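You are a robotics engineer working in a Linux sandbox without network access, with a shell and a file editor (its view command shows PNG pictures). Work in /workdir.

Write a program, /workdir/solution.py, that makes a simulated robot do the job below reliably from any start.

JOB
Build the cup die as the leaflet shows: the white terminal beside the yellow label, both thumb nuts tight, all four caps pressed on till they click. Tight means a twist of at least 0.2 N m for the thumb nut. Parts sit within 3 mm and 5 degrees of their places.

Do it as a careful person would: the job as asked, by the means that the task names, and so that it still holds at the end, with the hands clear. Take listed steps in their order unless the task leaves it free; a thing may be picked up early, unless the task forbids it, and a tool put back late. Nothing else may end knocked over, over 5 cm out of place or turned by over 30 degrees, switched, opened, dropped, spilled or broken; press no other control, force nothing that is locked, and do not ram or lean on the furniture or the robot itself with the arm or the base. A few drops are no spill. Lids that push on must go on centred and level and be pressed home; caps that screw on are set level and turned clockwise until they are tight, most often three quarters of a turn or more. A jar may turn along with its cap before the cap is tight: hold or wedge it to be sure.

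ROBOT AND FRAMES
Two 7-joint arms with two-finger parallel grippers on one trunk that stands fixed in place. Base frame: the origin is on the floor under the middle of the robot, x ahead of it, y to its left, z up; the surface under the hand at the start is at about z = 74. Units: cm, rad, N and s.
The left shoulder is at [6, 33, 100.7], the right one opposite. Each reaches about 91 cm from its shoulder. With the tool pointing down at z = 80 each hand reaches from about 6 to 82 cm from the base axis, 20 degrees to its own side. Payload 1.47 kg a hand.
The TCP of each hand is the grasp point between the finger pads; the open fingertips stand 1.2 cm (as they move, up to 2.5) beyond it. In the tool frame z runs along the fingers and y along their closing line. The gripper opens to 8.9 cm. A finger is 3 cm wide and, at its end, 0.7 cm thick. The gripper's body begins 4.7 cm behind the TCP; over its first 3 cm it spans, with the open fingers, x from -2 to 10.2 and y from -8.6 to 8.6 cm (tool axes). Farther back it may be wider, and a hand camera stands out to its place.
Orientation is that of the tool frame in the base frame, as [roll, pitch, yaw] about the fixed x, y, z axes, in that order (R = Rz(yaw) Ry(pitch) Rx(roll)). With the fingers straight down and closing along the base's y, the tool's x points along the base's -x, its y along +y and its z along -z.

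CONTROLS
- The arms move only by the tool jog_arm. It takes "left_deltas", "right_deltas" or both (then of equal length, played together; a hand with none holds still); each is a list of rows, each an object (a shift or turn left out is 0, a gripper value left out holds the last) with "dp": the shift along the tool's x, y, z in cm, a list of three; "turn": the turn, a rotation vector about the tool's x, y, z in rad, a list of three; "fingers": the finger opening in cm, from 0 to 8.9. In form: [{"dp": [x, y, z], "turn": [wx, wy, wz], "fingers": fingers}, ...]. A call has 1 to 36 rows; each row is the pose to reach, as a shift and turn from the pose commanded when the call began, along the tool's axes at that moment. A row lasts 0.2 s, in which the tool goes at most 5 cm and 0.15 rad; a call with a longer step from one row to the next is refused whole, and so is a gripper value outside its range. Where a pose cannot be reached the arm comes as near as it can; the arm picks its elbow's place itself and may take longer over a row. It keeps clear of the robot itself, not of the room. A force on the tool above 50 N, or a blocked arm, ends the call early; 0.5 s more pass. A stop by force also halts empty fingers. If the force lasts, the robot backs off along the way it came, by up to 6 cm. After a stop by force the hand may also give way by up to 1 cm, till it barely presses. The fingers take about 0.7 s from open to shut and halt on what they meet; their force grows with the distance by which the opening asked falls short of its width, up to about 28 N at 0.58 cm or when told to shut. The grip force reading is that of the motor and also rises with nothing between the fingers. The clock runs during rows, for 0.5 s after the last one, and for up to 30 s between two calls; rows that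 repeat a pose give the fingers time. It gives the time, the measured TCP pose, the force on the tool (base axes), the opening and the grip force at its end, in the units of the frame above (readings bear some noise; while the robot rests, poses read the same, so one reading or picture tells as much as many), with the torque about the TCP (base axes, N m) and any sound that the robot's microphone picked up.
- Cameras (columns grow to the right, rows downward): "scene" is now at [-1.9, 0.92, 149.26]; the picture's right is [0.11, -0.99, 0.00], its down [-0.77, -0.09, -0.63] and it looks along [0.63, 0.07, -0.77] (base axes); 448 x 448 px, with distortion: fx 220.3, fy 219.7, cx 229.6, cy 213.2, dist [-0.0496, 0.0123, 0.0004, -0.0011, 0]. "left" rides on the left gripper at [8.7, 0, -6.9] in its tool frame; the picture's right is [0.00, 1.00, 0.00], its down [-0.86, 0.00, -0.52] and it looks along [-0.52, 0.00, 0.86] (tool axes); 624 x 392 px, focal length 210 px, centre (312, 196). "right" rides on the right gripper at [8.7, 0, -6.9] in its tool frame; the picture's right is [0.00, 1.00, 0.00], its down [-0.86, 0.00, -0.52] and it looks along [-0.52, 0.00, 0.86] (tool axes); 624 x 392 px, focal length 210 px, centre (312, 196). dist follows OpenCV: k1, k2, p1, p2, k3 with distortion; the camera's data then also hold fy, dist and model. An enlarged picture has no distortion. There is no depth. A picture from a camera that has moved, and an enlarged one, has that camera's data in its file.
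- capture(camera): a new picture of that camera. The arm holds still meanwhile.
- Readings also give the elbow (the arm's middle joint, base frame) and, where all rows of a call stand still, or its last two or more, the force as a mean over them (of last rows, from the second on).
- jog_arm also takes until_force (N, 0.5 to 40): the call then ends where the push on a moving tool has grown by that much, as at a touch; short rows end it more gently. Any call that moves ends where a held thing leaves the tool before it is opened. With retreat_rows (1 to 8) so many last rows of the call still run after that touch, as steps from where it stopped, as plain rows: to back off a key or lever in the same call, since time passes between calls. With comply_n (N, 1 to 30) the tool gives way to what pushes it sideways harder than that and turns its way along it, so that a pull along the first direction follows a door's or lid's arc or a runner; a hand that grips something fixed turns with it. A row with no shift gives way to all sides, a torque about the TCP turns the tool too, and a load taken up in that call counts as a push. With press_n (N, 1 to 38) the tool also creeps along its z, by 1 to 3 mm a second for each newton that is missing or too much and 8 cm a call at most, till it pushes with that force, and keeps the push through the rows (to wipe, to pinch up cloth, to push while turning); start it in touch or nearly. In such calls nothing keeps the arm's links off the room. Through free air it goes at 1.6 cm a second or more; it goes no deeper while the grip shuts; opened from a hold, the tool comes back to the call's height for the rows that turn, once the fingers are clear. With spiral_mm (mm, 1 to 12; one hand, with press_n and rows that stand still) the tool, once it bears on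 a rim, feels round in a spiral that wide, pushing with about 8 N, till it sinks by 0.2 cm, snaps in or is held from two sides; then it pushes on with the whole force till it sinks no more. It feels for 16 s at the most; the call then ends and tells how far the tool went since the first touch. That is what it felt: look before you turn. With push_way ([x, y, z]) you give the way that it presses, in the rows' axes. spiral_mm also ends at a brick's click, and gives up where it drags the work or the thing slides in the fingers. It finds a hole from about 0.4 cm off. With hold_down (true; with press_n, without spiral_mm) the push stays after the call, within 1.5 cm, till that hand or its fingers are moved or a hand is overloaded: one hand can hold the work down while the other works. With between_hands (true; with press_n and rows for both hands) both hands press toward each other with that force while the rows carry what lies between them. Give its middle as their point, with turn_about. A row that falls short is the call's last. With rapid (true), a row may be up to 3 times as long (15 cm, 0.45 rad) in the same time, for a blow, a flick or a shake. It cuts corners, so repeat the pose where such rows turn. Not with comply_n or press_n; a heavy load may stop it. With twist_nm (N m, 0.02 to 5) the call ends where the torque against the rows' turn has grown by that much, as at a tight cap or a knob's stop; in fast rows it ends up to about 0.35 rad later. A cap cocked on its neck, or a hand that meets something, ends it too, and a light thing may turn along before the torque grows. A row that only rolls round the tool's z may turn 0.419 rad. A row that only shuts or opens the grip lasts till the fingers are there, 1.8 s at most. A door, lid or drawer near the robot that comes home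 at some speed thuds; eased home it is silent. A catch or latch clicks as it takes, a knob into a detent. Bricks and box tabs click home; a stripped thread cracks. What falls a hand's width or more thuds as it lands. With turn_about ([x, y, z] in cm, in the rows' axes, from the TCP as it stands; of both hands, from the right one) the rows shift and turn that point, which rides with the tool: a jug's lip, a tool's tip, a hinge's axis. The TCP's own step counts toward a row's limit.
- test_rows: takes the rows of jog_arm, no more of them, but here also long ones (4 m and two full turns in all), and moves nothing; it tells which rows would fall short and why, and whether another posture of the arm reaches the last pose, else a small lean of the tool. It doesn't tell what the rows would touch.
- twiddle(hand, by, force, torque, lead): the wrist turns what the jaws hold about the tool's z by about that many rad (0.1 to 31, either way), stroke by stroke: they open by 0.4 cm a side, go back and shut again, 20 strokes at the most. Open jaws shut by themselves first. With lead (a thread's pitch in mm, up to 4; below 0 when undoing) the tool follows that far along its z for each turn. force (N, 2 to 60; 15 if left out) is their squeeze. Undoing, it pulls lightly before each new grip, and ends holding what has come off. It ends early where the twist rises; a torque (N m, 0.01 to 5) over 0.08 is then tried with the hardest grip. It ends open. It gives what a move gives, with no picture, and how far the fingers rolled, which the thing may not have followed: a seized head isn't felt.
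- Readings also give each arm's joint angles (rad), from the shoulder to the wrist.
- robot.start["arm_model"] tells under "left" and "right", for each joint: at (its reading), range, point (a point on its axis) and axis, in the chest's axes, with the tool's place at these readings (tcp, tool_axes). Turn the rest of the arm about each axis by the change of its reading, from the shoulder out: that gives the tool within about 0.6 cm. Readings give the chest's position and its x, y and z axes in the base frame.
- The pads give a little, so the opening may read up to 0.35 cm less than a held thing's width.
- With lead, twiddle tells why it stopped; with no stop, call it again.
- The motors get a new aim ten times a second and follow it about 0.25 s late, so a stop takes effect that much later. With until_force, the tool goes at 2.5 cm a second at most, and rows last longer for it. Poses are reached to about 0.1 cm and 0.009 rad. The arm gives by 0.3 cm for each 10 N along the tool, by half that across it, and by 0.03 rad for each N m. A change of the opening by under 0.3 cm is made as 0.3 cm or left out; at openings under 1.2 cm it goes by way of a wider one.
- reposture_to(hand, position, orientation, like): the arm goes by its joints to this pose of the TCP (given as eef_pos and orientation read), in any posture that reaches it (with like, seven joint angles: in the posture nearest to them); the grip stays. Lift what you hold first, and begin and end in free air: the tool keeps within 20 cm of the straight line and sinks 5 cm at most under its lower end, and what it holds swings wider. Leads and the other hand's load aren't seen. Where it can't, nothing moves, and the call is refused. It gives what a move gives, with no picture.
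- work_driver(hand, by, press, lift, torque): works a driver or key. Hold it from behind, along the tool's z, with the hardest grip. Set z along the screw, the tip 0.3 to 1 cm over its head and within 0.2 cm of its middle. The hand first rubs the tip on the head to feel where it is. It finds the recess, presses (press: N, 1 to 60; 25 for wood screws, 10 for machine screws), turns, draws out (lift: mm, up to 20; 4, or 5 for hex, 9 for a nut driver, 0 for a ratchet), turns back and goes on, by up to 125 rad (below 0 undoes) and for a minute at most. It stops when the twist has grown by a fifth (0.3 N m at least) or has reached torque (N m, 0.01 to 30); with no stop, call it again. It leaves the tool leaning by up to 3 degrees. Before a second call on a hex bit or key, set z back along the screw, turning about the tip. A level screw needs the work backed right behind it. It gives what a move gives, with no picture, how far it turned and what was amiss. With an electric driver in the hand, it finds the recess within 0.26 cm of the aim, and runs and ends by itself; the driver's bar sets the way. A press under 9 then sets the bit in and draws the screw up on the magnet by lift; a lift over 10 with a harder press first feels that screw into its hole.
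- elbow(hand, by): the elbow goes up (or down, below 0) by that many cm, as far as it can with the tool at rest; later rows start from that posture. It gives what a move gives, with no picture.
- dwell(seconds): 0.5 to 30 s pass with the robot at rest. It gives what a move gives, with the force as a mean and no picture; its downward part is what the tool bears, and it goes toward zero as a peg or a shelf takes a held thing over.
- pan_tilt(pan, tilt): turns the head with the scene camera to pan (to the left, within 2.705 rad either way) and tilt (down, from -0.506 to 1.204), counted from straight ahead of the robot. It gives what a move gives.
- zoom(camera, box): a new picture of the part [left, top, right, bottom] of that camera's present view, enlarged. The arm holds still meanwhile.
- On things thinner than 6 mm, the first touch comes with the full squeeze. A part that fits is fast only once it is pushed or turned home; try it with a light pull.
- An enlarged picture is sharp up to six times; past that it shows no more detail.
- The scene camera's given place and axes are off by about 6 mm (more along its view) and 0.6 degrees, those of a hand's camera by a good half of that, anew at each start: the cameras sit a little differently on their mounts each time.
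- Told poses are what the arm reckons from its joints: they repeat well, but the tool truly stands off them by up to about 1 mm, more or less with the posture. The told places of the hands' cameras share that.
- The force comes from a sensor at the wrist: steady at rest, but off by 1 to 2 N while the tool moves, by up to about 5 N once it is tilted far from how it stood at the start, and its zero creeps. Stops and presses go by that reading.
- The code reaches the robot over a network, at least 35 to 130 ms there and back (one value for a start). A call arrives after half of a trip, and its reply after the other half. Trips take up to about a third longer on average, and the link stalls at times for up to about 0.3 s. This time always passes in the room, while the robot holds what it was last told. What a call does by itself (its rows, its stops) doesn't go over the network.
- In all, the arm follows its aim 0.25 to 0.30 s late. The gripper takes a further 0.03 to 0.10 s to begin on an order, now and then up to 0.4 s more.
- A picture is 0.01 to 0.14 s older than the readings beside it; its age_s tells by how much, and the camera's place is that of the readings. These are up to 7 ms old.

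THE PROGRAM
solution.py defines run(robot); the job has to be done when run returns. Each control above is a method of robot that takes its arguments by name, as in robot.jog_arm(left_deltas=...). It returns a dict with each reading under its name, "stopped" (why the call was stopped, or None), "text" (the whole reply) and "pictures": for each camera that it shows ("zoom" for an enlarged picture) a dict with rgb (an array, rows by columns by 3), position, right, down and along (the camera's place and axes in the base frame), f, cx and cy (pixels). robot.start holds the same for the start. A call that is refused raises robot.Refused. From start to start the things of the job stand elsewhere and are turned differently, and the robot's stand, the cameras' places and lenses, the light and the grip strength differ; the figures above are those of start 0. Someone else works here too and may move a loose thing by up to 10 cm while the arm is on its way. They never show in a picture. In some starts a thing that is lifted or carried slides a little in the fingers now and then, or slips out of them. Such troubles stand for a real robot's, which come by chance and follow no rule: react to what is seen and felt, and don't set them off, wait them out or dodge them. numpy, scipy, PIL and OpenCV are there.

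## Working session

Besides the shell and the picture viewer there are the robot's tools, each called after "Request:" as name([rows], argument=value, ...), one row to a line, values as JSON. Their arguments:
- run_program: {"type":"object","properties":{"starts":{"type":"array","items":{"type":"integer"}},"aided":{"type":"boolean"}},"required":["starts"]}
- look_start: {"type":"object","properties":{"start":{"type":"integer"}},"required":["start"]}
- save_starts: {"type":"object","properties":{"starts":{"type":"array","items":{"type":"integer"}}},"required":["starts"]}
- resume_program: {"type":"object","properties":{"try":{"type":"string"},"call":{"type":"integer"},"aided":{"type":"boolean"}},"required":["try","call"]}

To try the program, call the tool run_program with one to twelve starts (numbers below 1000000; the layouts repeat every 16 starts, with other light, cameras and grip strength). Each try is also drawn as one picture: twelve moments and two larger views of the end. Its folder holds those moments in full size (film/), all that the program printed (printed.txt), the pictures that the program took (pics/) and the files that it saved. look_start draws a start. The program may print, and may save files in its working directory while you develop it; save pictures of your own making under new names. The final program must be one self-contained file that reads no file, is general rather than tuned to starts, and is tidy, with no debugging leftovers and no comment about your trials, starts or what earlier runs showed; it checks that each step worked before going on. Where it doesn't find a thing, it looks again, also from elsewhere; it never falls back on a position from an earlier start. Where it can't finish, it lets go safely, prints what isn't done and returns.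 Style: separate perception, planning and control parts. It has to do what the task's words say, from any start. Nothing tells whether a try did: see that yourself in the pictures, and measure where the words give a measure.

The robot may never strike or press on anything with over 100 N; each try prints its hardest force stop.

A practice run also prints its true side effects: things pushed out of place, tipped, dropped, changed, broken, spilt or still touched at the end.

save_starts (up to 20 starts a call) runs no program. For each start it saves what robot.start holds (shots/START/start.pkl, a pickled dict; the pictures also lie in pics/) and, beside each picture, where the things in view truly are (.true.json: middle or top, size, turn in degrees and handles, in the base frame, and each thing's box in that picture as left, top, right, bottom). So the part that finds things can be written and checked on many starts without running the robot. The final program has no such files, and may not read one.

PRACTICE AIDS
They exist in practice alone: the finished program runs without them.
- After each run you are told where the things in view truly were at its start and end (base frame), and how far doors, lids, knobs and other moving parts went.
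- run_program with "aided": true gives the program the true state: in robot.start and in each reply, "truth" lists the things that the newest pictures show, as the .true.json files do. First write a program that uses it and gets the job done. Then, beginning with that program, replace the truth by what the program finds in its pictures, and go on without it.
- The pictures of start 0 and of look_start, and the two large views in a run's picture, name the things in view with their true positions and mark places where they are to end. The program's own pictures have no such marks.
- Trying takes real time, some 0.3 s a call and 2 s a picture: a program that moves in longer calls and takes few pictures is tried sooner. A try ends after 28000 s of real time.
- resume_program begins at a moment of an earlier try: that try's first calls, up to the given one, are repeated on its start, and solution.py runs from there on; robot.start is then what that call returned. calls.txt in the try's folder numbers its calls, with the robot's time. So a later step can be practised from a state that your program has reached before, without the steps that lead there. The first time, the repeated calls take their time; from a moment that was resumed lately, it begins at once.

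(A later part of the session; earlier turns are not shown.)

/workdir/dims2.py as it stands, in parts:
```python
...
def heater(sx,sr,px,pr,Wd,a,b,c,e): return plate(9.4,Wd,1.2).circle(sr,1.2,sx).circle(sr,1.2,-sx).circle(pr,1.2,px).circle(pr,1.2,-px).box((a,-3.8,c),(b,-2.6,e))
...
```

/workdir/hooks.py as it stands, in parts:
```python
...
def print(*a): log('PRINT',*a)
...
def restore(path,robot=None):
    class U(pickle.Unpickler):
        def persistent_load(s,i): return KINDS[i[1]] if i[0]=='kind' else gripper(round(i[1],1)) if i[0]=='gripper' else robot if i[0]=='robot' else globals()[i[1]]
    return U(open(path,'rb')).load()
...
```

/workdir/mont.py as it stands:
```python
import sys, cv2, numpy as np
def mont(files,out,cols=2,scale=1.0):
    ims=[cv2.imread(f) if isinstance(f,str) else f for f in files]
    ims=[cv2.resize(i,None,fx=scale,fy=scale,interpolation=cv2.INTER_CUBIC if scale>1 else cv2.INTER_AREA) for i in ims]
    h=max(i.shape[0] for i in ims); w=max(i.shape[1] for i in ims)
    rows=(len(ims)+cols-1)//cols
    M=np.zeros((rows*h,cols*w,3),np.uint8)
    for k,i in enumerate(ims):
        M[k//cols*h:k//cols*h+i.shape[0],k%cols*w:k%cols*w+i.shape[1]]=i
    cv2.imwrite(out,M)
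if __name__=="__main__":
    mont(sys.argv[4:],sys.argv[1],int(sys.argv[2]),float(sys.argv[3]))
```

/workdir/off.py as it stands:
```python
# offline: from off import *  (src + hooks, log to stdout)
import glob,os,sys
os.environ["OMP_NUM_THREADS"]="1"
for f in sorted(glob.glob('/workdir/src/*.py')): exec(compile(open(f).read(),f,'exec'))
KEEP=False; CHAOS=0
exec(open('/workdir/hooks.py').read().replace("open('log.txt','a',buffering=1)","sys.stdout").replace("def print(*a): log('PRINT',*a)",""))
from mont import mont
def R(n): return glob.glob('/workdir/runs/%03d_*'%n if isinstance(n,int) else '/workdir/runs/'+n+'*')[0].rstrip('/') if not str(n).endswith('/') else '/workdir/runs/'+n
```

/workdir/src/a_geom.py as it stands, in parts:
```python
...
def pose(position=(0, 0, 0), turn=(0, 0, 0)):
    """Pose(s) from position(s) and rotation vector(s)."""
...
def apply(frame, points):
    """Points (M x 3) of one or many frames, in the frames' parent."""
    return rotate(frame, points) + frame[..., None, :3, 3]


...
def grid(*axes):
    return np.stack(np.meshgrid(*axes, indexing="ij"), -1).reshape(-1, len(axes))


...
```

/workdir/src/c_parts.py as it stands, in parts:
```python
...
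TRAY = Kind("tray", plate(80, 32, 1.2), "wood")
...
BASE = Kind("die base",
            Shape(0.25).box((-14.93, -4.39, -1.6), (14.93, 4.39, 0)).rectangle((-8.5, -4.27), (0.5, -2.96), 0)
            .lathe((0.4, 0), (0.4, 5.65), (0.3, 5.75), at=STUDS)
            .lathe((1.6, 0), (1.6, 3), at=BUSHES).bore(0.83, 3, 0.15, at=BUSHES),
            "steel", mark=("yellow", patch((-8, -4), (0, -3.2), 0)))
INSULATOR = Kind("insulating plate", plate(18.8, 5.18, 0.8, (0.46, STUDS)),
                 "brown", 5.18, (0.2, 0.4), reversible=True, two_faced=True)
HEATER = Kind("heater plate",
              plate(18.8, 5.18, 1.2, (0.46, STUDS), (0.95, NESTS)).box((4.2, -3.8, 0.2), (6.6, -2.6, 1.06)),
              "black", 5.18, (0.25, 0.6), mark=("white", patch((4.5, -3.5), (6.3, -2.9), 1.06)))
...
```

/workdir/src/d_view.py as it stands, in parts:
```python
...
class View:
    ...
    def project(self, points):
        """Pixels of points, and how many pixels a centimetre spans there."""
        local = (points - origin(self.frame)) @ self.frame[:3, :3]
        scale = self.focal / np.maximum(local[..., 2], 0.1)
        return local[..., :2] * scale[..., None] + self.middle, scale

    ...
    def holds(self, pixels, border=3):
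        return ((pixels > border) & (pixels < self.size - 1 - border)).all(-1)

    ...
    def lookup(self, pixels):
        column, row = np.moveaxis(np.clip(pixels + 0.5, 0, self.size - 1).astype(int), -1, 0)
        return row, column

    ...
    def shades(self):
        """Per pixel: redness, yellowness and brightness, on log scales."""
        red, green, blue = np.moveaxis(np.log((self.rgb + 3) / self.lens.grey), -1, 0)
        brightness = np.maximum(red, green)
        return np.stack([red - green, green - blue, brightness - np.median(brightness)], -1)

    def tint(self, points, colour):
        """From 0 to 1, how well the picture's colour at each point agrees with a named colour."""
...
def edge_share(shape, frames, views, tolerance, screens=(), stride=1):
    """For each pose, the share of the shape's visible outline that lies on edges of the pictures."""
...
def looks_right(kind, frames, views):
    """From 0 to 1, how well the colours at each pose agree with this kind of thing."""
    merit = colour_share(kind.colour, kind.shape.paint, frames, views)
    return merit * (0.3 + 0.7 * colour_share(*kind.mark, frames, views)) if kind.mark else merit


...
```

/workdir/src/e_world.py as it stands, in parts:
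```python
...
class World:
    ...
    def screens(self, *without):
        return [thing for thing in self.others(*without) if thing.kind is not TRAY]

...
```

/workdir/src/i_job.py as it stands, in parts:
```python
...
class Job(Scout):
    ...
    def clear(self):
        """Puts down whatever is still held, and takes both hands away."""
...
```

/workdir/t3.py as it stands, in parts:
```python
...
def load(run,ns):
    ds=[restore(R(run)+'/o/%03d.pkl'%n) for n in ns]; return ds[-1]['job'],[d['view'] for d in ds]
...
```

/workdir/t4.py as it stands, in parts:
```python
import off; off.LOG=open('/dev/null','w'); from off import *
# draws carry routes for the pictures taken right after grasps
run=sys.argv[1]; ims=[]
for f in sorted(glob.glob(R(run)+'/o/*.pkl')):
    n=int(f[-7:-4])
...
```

```bash
cd /workdir; python - <<'EOF'
import pickle,numpy as np
np.set_printoptions(precision=2,suppress=True)
s=pickle.load(open('shots/0/start.pkl','rb')); print(np.array(s['arm_model']['left']['range']).T, np.array(s['arm_model']['right']['range']).T)
EOF
ls runs/023_start18/o/*.jpg | head -30 | xargs -n1 basename | tr '\n' ' '; python mont.py v/m.jpg 3 0.8 runs/023_start18/o/{005,007,018,020,097,091}.jpg runs/023_start24/o/{378,380,382}.jpg 2>&1 | tail -1;  sed -n '/CHAOS drop right cup punch/,$p' runs/023_start24/log.txt | grep -v "tool off" | head -70 | cut -c1-150 | grep -v "^[0-9]* [LR] [0-9]*r f8.9"
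```

```text
[[-3.05 -2.02 -3.05 -0.05 -3.05 -1.66 -3.05]
 [ 3.05  2.06  3.05  3.16  3.05  3.11  3.05]] [[-3.05 -2.02 -3.05 -0.05 -3.05 -1.66 -3.05]
 [ 3.05  2.06  3.05  3.16  3.05  3.11  3.05]]
003.jpg 005.jpg 007.jpg 009.jpg 011.jpg 013.jpg 016.jpg 018.jpg 020.jpg 022.jpg 024.jpg 026.jpg 029.jpg 031.jpg 033.jpg 035.jpg 037.jpg 039.jpg 042.jpg 044.jpg 046.jpg 048.jpg 050.jpg 052.jpg 054.jpg 056.jpg 058.jpg 060.jpg 062.jpg 065.jpg CHAOS drop right cup punch row 16 of 18 at [58.49 0.1 86.8 ]
366 L 19r f4.2 p[58.61 0.14 88.21] F[-0.1 0.4 0.1] w4.19
367 L 1r f0.0 p[58.6 0.14 88.21] F[-0.1 0.5 0.1] w0.00
=== MISHAP right cup punch: chaos (checkpoint 367, real 2099s)
PRINT right cup punch: chaos
368 L 4r until_=15 p[58.6 0.1 89.23] F[0.1 0.4 0. ] w0.00
   locate[sight_die] die share 0.64 d[-0.01 -0.01 0. ] turn[-0. 0. -0.3]
   review missing [] 10s
=== right cup punch (checkpoint 378, real 2127s)
   locate[sight_die] die share 0.83 d[0.04 0.03 0. ] turn[-0. -0. 0.]
   locate[sight_part] cup punch share 0.30 d[0.01 -0. -0.12] turn[-0.5 0.3 0. ] err[-1.09 1.12 0.5 ]
   part False
   locate[sight_die] die share 0.81 d[-0. -0.03 -0. ] turn[0. 0. -0.1]
   locate[sight_part] cup punch share 0.26 d[0.06 -0.06 0.01] turn[0. 0. 0.] err[-1.05 1.04 0.64]
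   part False
   locate[sight_die] die share 0.81 d[-0. 0.01 -0. ] turn[0. 0. 0.1]
   locate[sight_part] cup punch share 0.37 d[0.03 -0.06 -0.24] turn[-0.1 0.1 0. ] err[-1.07 1.05 0.39]
   part False
=== MISHAP right cup punch: it isn't home (checkpoint 384, real 2144s)
PRINT right cup punch: it isn't home
385 L 4r until_=15 p[57.21 2.03 99.05] F[0.2 0.5 -0.1] w8.87
   locate[sight_die] die share 0.74 d[-0.03 -0.01 0. ] turn[-0. 0. 0.]
   review missing ['cup punch'] 6s
   search cup punch None 22.7s
408 L repostu p[29.98 52.05 104.1 ] F[0. 0.3 0.2] w8.87
   locate[sight_die] die share 0.76 d[0.06 0.06 -0. ] turn[-0. -0. 0.1]
   refine guide pillar merit 0.41 at [78.63 -19.41 80.67] lean 0.6 err[0.13 0.09 -0.03]
   refine guide pillar merit 0.30 at [78.57 -26.39 80.68] lean 0.2 err[0.07 0.11 -0.02]
   review missing ['cup punch'] 10s
   search cup punch [84.6 16.68 77.63] lean 180 11.1s
=== right cup punch (checkpoint 420, real 2266s)
   plan_pick None 0.1s
   plan_drag [84.6 16.68 81.18] [-1.53 -3.7 0. ]
=== MISHAP right cup punch: the cup punch is out of reach (checkpoint 420, real 2267s)
PRINT right cup punch: the cup punch is out of reach
421 R 4r until_=15 p[37.38 -41.23 104.77] F[-0.5 -0.3 -1.2] w8.87
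   review missing [] 0s
=== right cup punch (checkpoint 431, real 2298s)
   plan_pick None 0.0s
   plan_drag [84.6 16.68 81.18] [-1.53 -3.7 0. ]
```

```bash
cd /workdir; python mont.py v/m.jpg 3 0.8 runs/023_start18/o/{005,007,018,020,097,091}.jpg runs/023_start24/o/{380,387,389}.jpg 2>&1 | tail -1
```

```text
(no output)
```

View /workdir/v/m.jpg

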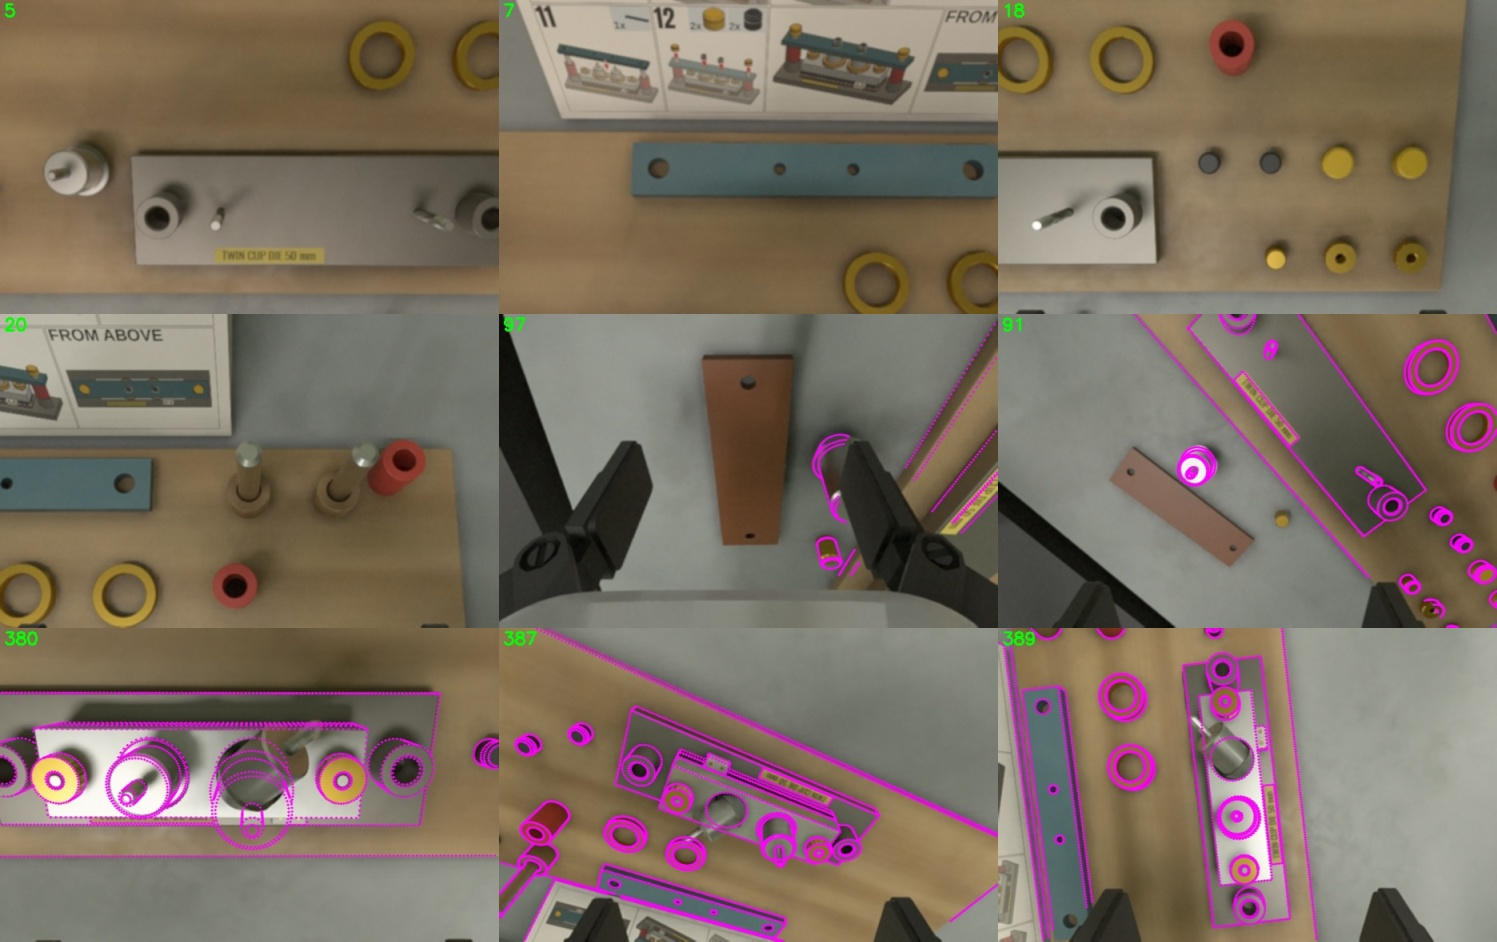

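```bash
cd /workdir; cat > t5.py <<'EOF'
import off; off.LOG=open('/dev/null','w'); from off import *
from collections import defaultdict
S=defaultdict(list); rnd=np.random.default_rng(0)
for run in glob.glob('runs/020_*')+glob.glob('runs/023_*'):
    fs=sorted(glob.glob(run+'/o/*.pkl')); fs=[f for f in fs if int(f[-7:-4])>60]
    for f in rnd.permutation(fs)[:45]:
        d=restore(f); v=d['view']; W=d['job'].world
        if W.base is None: continue
        for t in W.things:
            if not(t.loose or t is W.base): continue
            px,sc=v.project(t.centre)
            if not v.holds(px,20): continue
            P=apply(t.pose,t.kind.shape.paint); ok=v.holds(v.project(P)[0])&v.clear(P,W.screens(t))
            if ok.mean()<.5: continue
            sh=edge_share(t.kind.shape,t.pose[None],[v],.15,W.screens(t))[0]
            if sh<.5: continue
            S[t.kind.name].append((run[5:],f[-7:-4],np.median(v.shades[v.lookup(v.project(P[ok])[0])],0),v.tint(P[ok],t.kind.colour).mean(),looks_right(t.kind,t.pose[None],[v])[0]))
pickle.dump(dict(S),open('v/col.pkl','wb'))
for k,L in S.items():
    A=np.array([l[2] for l in L]); print('%-17s n%4d'%(k,len(L)),'red',np.percentile(A[:,0],[0,2,50,98,100]),'yel',np.percentile(A[:,1],[0,2,50,98,100]),'br',np.percentile(A[:,2],[2,50,98]),'tint',np.percentile([l[3] for l in L],[0,3,10]),'looks',np.percentile([l[4] for l in L],[0,3,10]))
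EOF
time python t5.py
```

```text
cup punch         n 231 red [0.   0.01 0.04 0.18 0.2 ] yel [-0.06 -0.01  0.12  0.29  0.37] br [-0.61 -0.25  0.61] tint [0.75 0.78 0.86] looks [0.74 0.79 0.86]
thumb nut         n  71 red [0.06 0.11 0.28 0.41 0.47] yel [0.61 0.62 1.19 1.59 1.65] br [-0.57 -0.09  0.81] tint [0.62 0.82 0.9 ] looks [0.29 0.56 0.86]
draw ring         n 124 red [0.24 0.24 0.26 0.3  0.34] yel [0.76 0.97 1.26 1.54 1.63] br [-0.45 -0.1   0.29] tint [0.56 0.85 0.9 ] looks [0.59 0.83 0.89]
pillar cap        n  86 red [0.23 0.24 0.27 0.29 0.3 ] yel [0.67 0.82 1.4  1.71 1.75] br [-0.14  0.36  0.57] tint [0.79 0.97 0.99] looks [0.5  0.89 0.98]
punch cap         n 135 red [0.03 0.03 0.07 0.14 0.18] yel [-0.01  0.03  0.09  0.2   0.33] br [-1.39 -1.01 -0.73] tint [0.42 0.7  0.79] looks [0.42 0.7  0.8 ]
punch plate       n  50 red [-0.34 -0.32 -0.29 -0.26 -0.26] yel [-0.1  -0.1  -0.08 -0.05 -0.04] br [-0.58 -0.44 -0.13] tint [0.8  0.81 0.85] looks [0.67 0.75 0.81]
rubber spring     n  46 red [0.88 0.9  1.15 1.23 1.24] yel [0.06 0.07 0.28 0.37 0.39] br [-0.8  -0.1   0.16] tint [0.67 0.81 0.86] looks [0.65 0.7  0.84]
heater plate      n  25 red [-0.03 -0.02 -0.01  0.01  0.01] yel [0.02 0.02 0.05 0.1  0.11] br [-1.36 -1.14 -0.95] tint [0.81 0.84 0.93] looks [0.81 0.87 0.93]
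guide pillar      n  16 red [0.09 0.1  0.19 0.24 0.24] yel [0.14 0.16 0.25 0.37 0.37] br [-0.58 -0.33 -0.16] tint [0.59 0.61 0.64] looks [0.37 0.41 0.47]
ejector plug      n  80 red [0.11 0.23 0.26 0.43 0.47] yel [0.52 0.86 1.15 1.58 1.67] br [-0.5  -0.12  0.46] tint [0.61 0.63 0.73] looks [0.61 0.63 0.7 ]
cavity block      n  21 red [-0.02 -0.02 -0.01  0.03  0.03] yel [-0.01  0.01  0.07  0.11  0.11] br [-0.27 -0.02  0.42] tint [0.97 0.98 1.  ] looks [0.97 0.98 0.99]
die base          n  77 red [0.03 0.03 0.06 0.08 0.08] yel [0.03 0.04 0.09 0.16 0.17] br [-0.85 -0.44  0.11] tint [0.85 0.86 0.89] looks [0.3  0.32 0.41]
insulating plate  n  10 red [0.42 0.42 0.46 0.53 0.54] yel [0.26 0.26 0.33 0.47 0.48] br [-0.46 -0.27 -0.13] tint [0.25 0.31 0.43] looks [0.25 0.31 0.43]
real	0m42.868s
user	0m39.376s
sys	0m1.966s
```

```bash
cd /workdir; cat > t6.py <<'EOF'
import off; off.LOG=open('/dev/null','w'); from off import *
from collections import defaultdict
S=defaultdict(list)
for run in glob.glob('runs/020_*')+glob.glob('runs/023_*'):
    ck=sorted(glob.glob(run+'/ck/*.pkl')); W=[w for w in (restore(c).world for c in ck[:2]) if w.base][0]
    for f in sorted(glob.glob(run+'/o/*.pkl'))[:24]:
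        d=restore(f); v=d['view']; v.lens.error=[h for h in restore(ck[2]).hands if h.side==d['hand'].side][0].lens.error
        tray=[t for t in W.things if t.kind is TRAY][0]; heater=[t for t in W.things if t.kind is HEATER][0]; ins=[t for t in W.things if t.kind is INSULATOR][0]
        for name,P in dict(label=apply(W.base.pose,BASE.mark[1]),terminal=apply(heater.pose,HEATER.mark[1]),wood=apply(tray.pose,grid(np.arange(-38,39,2),np.arange(-14,15,2),[1.2])),ins=apply(ins.pose,INSULATOR.shape.paint),table=grid(np.arange(28,44),np.arange(-40,40),[74])).items():
            ok=v.holds(v.project(P)[0]); ok[ok]=v.clear(P[ok],W.screens(W.base,heater,ins) if name in('label','terminal','ins') else W.screens())
            if ok.sum()>8: S[name].append(v.shades[v.lookup(v.project(P[ok])[0])])
for k,L in S.items():
    A=np.concatenate(L); M=np.array([np.median(l,0) for l in L])
    print('%-9s n%4d'%(k,len(L)),'red',np.percentile(A[:,0],[1,5,50,95,99]),'yel',np.percentile(A[:,1],[1,5,50,95,99]),'br',np.percentile(A[:,2],[2,50,98]),'| med',M.min(0),M.max(0))
EOF
time python t6.py; sed -n '/CHAOS drop left thumb nut/,$p' runs/023_start23/log.txt | grep -v "tool off" | grep -v "^[0-9]* [LR] [0-9]*r f8.9" | head -100 | cut -c1-330
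```

```text
wood      n 223 red [0.08 0.19 0.23 0.27 0.28] yel [0.13 0.2  0.34 0.43 0.54] br [-0.91  0.03  0.33] | med [ 0.21  0.24 -0.22] [0.26 0.4  0.29]
ins       n  57 red [0.25 0.27 0.37 0.49 0.53] yel [0.06 0.08 0.17 0.45 0.58] br [-0.79 -0.1   0.11] | med [ 0.28  0.09 -0.57] [0.48 0.42 0.14]
table     n 149 red [-0.02 -0.01  0.    0.02  0.03] yel [-0.02 -0.02 -0.    0.02  0.05] br [-0.28  0.07  0.22] | med [-0.02 -0.01 -0.13] [0.02 0.04 0.24]
label     n 109 red [0.11 0.12 0.13 0.14 0.15] yel [0.53 0.57 0.68 0.82 0.91] br [0.08 0.47 0.67] | med [0.12 0.56 0.24] [0.14 0.81 0.68]
terminal  n  41 red [0.04 0.04 0.06 0.09 0.11] yel [0.03 0.03 0.05 0.1  0.18] br [0.2  0.55 0.8 ] | med [ 0.04  0.03 -0.04] [0.07 0.06 0.79]
CHAOS drop left thumb nut row 7 of 29 at [45.14 -23.82 77.66]
292 R 10r f3.6 p[43.64 -19.72 80.01] F[-0.2 0.2 -0.7] w3.60
293 R 1r f0.0 p[43.64 -19.74 80.02] F[0.1 -0.1 -0.4] w0.00
=== MISHAP left thumb nut: chaos (checkpoint 293, real 1248s)
PRINT left thumb nut: chaos
294 R 4r until_=15 p[43.65 -19.75 81.07] F[0. 0. -0.6] w0.00
   locate[sight_die] die share 0.76 d[0.01 -0.15 -0. ] turn[0. 0. -0.2]
   refine punch plate merit 0.58 at [74.29 -1.98 75.76] lean 0.1 err[-0.21 0.02 -0.04]
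   refine pillar cap merit 0.48 at [57.52 -37.94 75.97] lean 0.0
   review missing ['thumb nut'] 9s
   search thumb nut [42.67 -26.07 74.76] lean 0 err[-0.03 0.03 -0.04] 17.1s
=== left thumb nut (checkpoint 304, real 1295s)
   plan_pick right cost 1.8 direct True p[42.67 -26.07 76.99] head -168 tilt -0 hold [-0. 0. 3.03] 0.6s
   refine thumb nut merit 0.77 at [42.94 -25.99 74.76] lean 0.0 err[0.24 0.11 -0.04]
   refine thumb nut merit 0.72 at [42.7 -26.01 74.76] lean 180.0 err[0. 0.09 -0.04]
307 R 5r f4.0 p[42.92 -26.13 78.57] F[-0.1 0.3 -0.3] w4.03
   refine thumb nut merit 0.62 at [43. -26.01 74.76] lean 0.0 err[0.3 0.09 -0.04]
309 R 3r p[43.05 -26.03 78.5 ] F[-0.2 0.1 -0.4] w4.03
310 R 4r until_=5 p[43.02 -26.02 76.98] F[0. 0.2 -0.5] w4.03
311 R 1r f0.0 p[43.04 -26.03 77. ] F[0. -0.1 -0.1] w2.64
   held 0.82 d[-0.4 0.02 0.59] turn[0. -0.8 -0. ] err[0.35 0.09 0.01]
   plan_put p[53.5 5.87 83.94] head -165 tilt -0 c1.0 0.1s
313 R 27r p[43.59 -22.5 79.39] F[0.1 -0.1 -0.5] w0.00 STOP 6: the held thing left the tool
=== MISHAP left thumb nut: the right hand didn't get to its goal (stopped in row 6 (right hand): the held thing left the tool; the commanded pose is now the measured one) (checkpoint 313, real 1326s)
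PRINT left thumb nut: the right hand didn't get to its goal (stopped in row 6 (right hand): the held thing left the tool; the commanded pose is now the measured one)
314 R 4r until_=15 p[43.58 -22.49 80.38] F[-0.1 0.2 -0.6] w0.00
   locate[sight_die] die share 0.76 d[-0.01 0.03 -0. ] turn[0. 0. -0.]
   refine pillar cap merit 0.50 at [57.52 -37.95 75.97] lean 0.0
   review missing ['thumb nut'] 9s
   search thumb nut [42.61 -25.92 74.76] lean 0 err[0.01 0.08 -0.04] 17.2s
=== left thumb nut (checkpoint 324, real 1373s)
   plan_pick right cost 1.3 direct True p[42.61 -25.92 76.99] head -178 tilt 0 hold [-0. 0. 3.03] 0.6s
   refine thumb nut merit 0.77 at [42.93 -25.91 74.76] lean 0.0 err[0.33 0.09 -0.04]
   refine thumb nut merit 0.73 at [42.67 -25.92 74.76] lean 180.0 err[0.07 0.08 -0.04]
327 R 5r f4.0 p[42.96 -26.02 78.58] F[0.1 0. -0.5] w3.99
   refine thumb nut merit 0.59 at [42.96 -25.94 74.76] lean 0.0 err[0.36 0.06 -0.04]
329 R 3r p[43.01 -26.02 78.46] F[-0.1 0.2 -0.4] w3.99
330 R 4r until_=5 p[42.99 -26. 77.04] F[-0.1 0.1 -0.4] w3.99
331 R 1r f0.0 p[42.99 -26. 77.05] F[-0.3 -0.3 -0.2] w2.67
   held 0.83 d[-0.39 0.01 0.55] turn[-0. -0. -0.] err[0.45 -0. -0.04]
   plan_put p[53.44 5.88 84.03] head -150 tilt -0 c1.0 0.1s
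333 R 28r p[53.5 5.8 87.81] F[0. 0. -1.2] w2.67
   held 0.83 d[-0.06 -0.01 0.04] turn[-0.1 -0.5 0. ] err[0.36 0.2 -0.09]
   locate[sight_die] die share 0.90 d[0.15 -0.06 -0. ] turn[0. 0. 0.3]
   locate[sight_seat] die base share 0.92 d[-0. 0.05 0. ] turn[0. -0. 0.1]
335 R 4r p[53.55 5.92 85.99] F[0. 0.3 -0.8] w2.67
   held 0.85 d[-0.05 -0.01 0.02] turn[-0.1 -0.4 0. ] err[0.37 0.25 -0.01]
337 R 9r until_=3 p[53.58 5.93 85.63] F[0. 0.3 -0.4] w2.67 STOP 5: touch
PRINT gap 1.57 [0. 0. 0.4 0.01 -0.02 0. ]
338 R 20r p[53.54 5.82 85.62] F[0.1 0. 2.4] w2.67
339 R 7r until_=3 p[53.53 5.81 85.62] F[0.4 0.3 0.4] w2.67 STOP 3: touch
PRINT gap 1.56 [0.4 0. 1.2 0.03 0.02 -0.01]
340 R 20r p[53.63 5.97 85.63] F[0.1 1.4 1.9] w2.67
341 R 7r until_=3 p[53.61 5.95 85.64] F[-0.1 0.3 0.5] w2.67 STOP 3: touch
PRINT gap 1.58 [-0.1 0. 1.3 0.03 -0.01 -0.02]
342 R 10r press_=10 spiral=4 p[53.91 6.06 83.99] F[-0.6 0.6 0.4] w2.67 STOP 10: it sank and bears again, or is held from two sides | the right tool went since the first touch: [0.3, 0.11, -1.64]
343 R 5r until_=3 p[53.85 6.03 84.21] F[0.3 0.7 -1.5] w2.67 STOP 4: touch
PRINT gap 0.15 [0.3 0.4 -0.7 0.02 -0.02 -0.01]
344 R 1r f3.5 p[53.86 6.03 84.21] F[-0.1 0.3 -0.8] w3.46
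345 R 4r p[53.82 6.01 87.03] F[0.1 0.1 -0.8] w3.46
   locate[sight_die] die share 0.91 d[-0.02 0.03 -0. ] turn[-0. 0. 0.]
   locate[sight_part] thumb nut share 0.84 d[-0. 0.01 -0.48] turn[0.3 -0.4 0. ] err[0.09 0.07 -0.52]
   part [-0.02 0. -0.48]
347 R 7r p[53.64 5.79 85.33] F[0.1 0.1 -0.9] w3.46
348 R 1r f3.8 p[53.64 5.8 85.33] F[0.2 0.3 -0.7] w3.89
349 R 8r until_=5 p[53.58 5.77 83.5 ] F[0.1 0.1 -0.7] w3.89
350 R twiddle by=15.7 lead=1.25 torque=0.3 p[53.46 5.88 83.56] F[0.2 0.4 -1.1] w4.09 | fingers rolled: 15.708 / strokes: 7
351 R twiddle by=15.7 lead=1.25 torque=0.3 p[53.55 5.88 83.64] F[0.2 0.2 -1. ] w4.03 | fingers rolled: 15.708 / strokes: 7
352 R twiddle by=15.7 lead=1.25 torque=0.3 p[53.49 5.87 83.78] F[0.6 0.3 -1.1] w3.96 | fingers rolled: 15.708 / strokes: 7
353 R twiddle by=15.7 lead=1.25 torque=0.3 p[53.52 5.86 83.88] F[0.5 0. -0.9] w3.96 | fingers rolled: 15.708 / strokes: 7
354 R twiddle by=15.7 lead=1.25 torque=0.3 p[53.56 5.88 84.1 ] F[0.3 -0.3 -0.9] w3.96 | fingers rolled: 15.708 / strokes: 7
355 R twiddle by=15.7 lead=1.25 torque=0.3 p[53.6 5.95 84.31] F[0.2 0. -0.6] w4.03 | fingers rolled: 15.708 / strokes: 7
356 R twiddle by=15.7 lead=1.25 torque=0.3 p[53.6 6. 84.72] F[0.3 1.5 -0.3] w1.55 STOP the grip shut on nothing | fingers rolled: 2.967 / strokes: 2
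357 R twiddle by=15.7 lead=1.25 torque=0.3 p[53.54 6.09 84.79] F[-0.1 -0.3 -1. ] w2.48 | fingers rolled: 15.708 / strokes: 7
358 R twiddle by=15.7 lead=1.25 torque=0.3 p[53.62 6.07 85.06] F[-0.4 -0.7 -0.2] w0.00 STOP the grip shut on nothing | fingers rolled: 3.857 / strokes: 3
359 R twiddle by=15.7 lead=1.25 torque=0.3 p[53.63 6.08 85.06] F[-0.3 -0.4 -0.3] w0.00 STOP the jaws are shut, and hold nothing | fingers rolled: 0.0 / strokes: 0
=== MISHAP left thumb nut: it doesn't get tight (checkpoint 359, real 2839s)
PRINT left thumb nut: it doesn't get tight
360 R 4r until_=15 p[53.6 6.03 86.03] F[-0.3 -0.6 -0.7] w0.00
   locate[sight_die] die share 0.72 d[-0.03 0.08 -0. ] turn[0. 0. -0.1]
   refine punch cap merit 0.60 at [57.55 -26.5 75.97] lean 0.0
   review missing [] 7s
=== left thumb nut (checkpoint 370, real 2866s)
   locate[sight_die] die share 0.87 d[-0.02 -0.03 -0. ] turn[-0. 0. 0.1]
   locate[sight_part] thumb nut share 0.87 d[0.08 -0.04 -0.27] turn[-0. 0.2 -0. ] err[0.01 -0.03 -0.31]
   part [0.04 0.08 -0.27]
373 R 9r p[53.66 5.93 85.5 ] F[0.1 -0.4 -0.3] w8.88
374 R 1r f3.8 p[53.66 5.93 85.51] F[0.1 -0.4 -0.3] w3.89
375 R 8r until_=5 p[53.64 5.9 83.69] F[-0.1 -0.4 -0.4] w3.83
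376 R twiddle by=15.7 lead=1.25 torque=0.3 p[53.5 5.96 83.63] F[0.1 -0.4 -0.3] w4.09 | fingers rolled: 15.708 / strokes: 7
377 R twiddle by=15.7 lead=1.25 torque=0.3 p[53.54 5.87 83.6 ] F[0.2 -0.3 -0.5] w4.03 | fingers rolled: 15.708 / strokes: 7
378 R twiddle by=15.7 lead=1.25 torque=0.3 p[53.55 5.85 83.69] F[0.1 -0.3 -0.6] w3.96 | fingers rolled: 15.708 / strokes: 7
379 R twiddle by=15.7 lead=1.25 torque=0.3 p[53.53 5.85 83.76] F[0.7 -0.4 -0.8] w3.96 | fingers rolled: 15.708 / strokes: 7
380 R twiddle by=15.7 lead=1.25 torque=0.3 p[53.62 5.81 84.01] F[0.6 -0.2 -0.9] w3.96 | fingers rolled: 15.708 / strokes: 7
381 R twiddle by=15.7 lead=1.25 torque=0.3 p[53.56 5.87 84.22] F[0.3 -0.2 -0.8] w3.96 | fingers rolled: 15.708 / strokes: 7
382 R twiddle by=15.7 lead=1.25 torque=0.3 p[53.51 5.75 84.77] F[-0.8 1.1 -0.6] w1.55 STOP the grip shut on nothing | fingers rolled: 11.868 / strokes: 5
383 R twiddle by=15.7 lead=1.25 torque=0.3 p[53.55 5.77 84.76] F[0.8 -0.6 -0.8] w2.48 | fingers rolled: 15.708 / strokes: 6
384 R twiddle by=15.7 lead=1.25 torque=0.3 p[53.47 5.82 84.86] F[0.5 -0.8 -1. ] w2.48 | fingers rolled: 15.708 / strokes: 6
385 R twiddle by=15.7 lead=1.25 torque=0.3 p[53.53 5.86 85.03] F[0.7 -0.9 0. ] w0.00 STOP the grip shut on nothing | fingers rolled: 9.861 / strokes: 5
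=== MISHAP left thumb nut: it doesn't get tight (checkpoint 385, real 4246s)
real	0m5.262s
user	0m4.326s
sys	0m0.665s
```

```bash
cd /workdir && ls && wc -l src/*.py hooks.py
```

```text
Kleft.pkl
b1.py
coll.py
dev.py
dev0.py
dims.py
dims2.py
dims3.py
ed.py
hooks.py
kin0.py
kin1.py
lay.py
lg.sh
mk.py
mont.py
off.py
ortho.py
pics
runs
shots
solution.py
src
src_old1
src_old2
start0
t0.py
t1.py
t2.py
t3.py
t4.py
t5.py
t6.py
v
   114 src/a_geom.py
   173 src/b_shape.py
   175 src/c_parts.py
   332 src/d_view.py
   264 src/e_world.py
    56 src/f_kin.py
   295 src/g_plan.py
   164 src/h_hand.py
   418 src/i_job.py
   156 hooks.py
  2147 total
```

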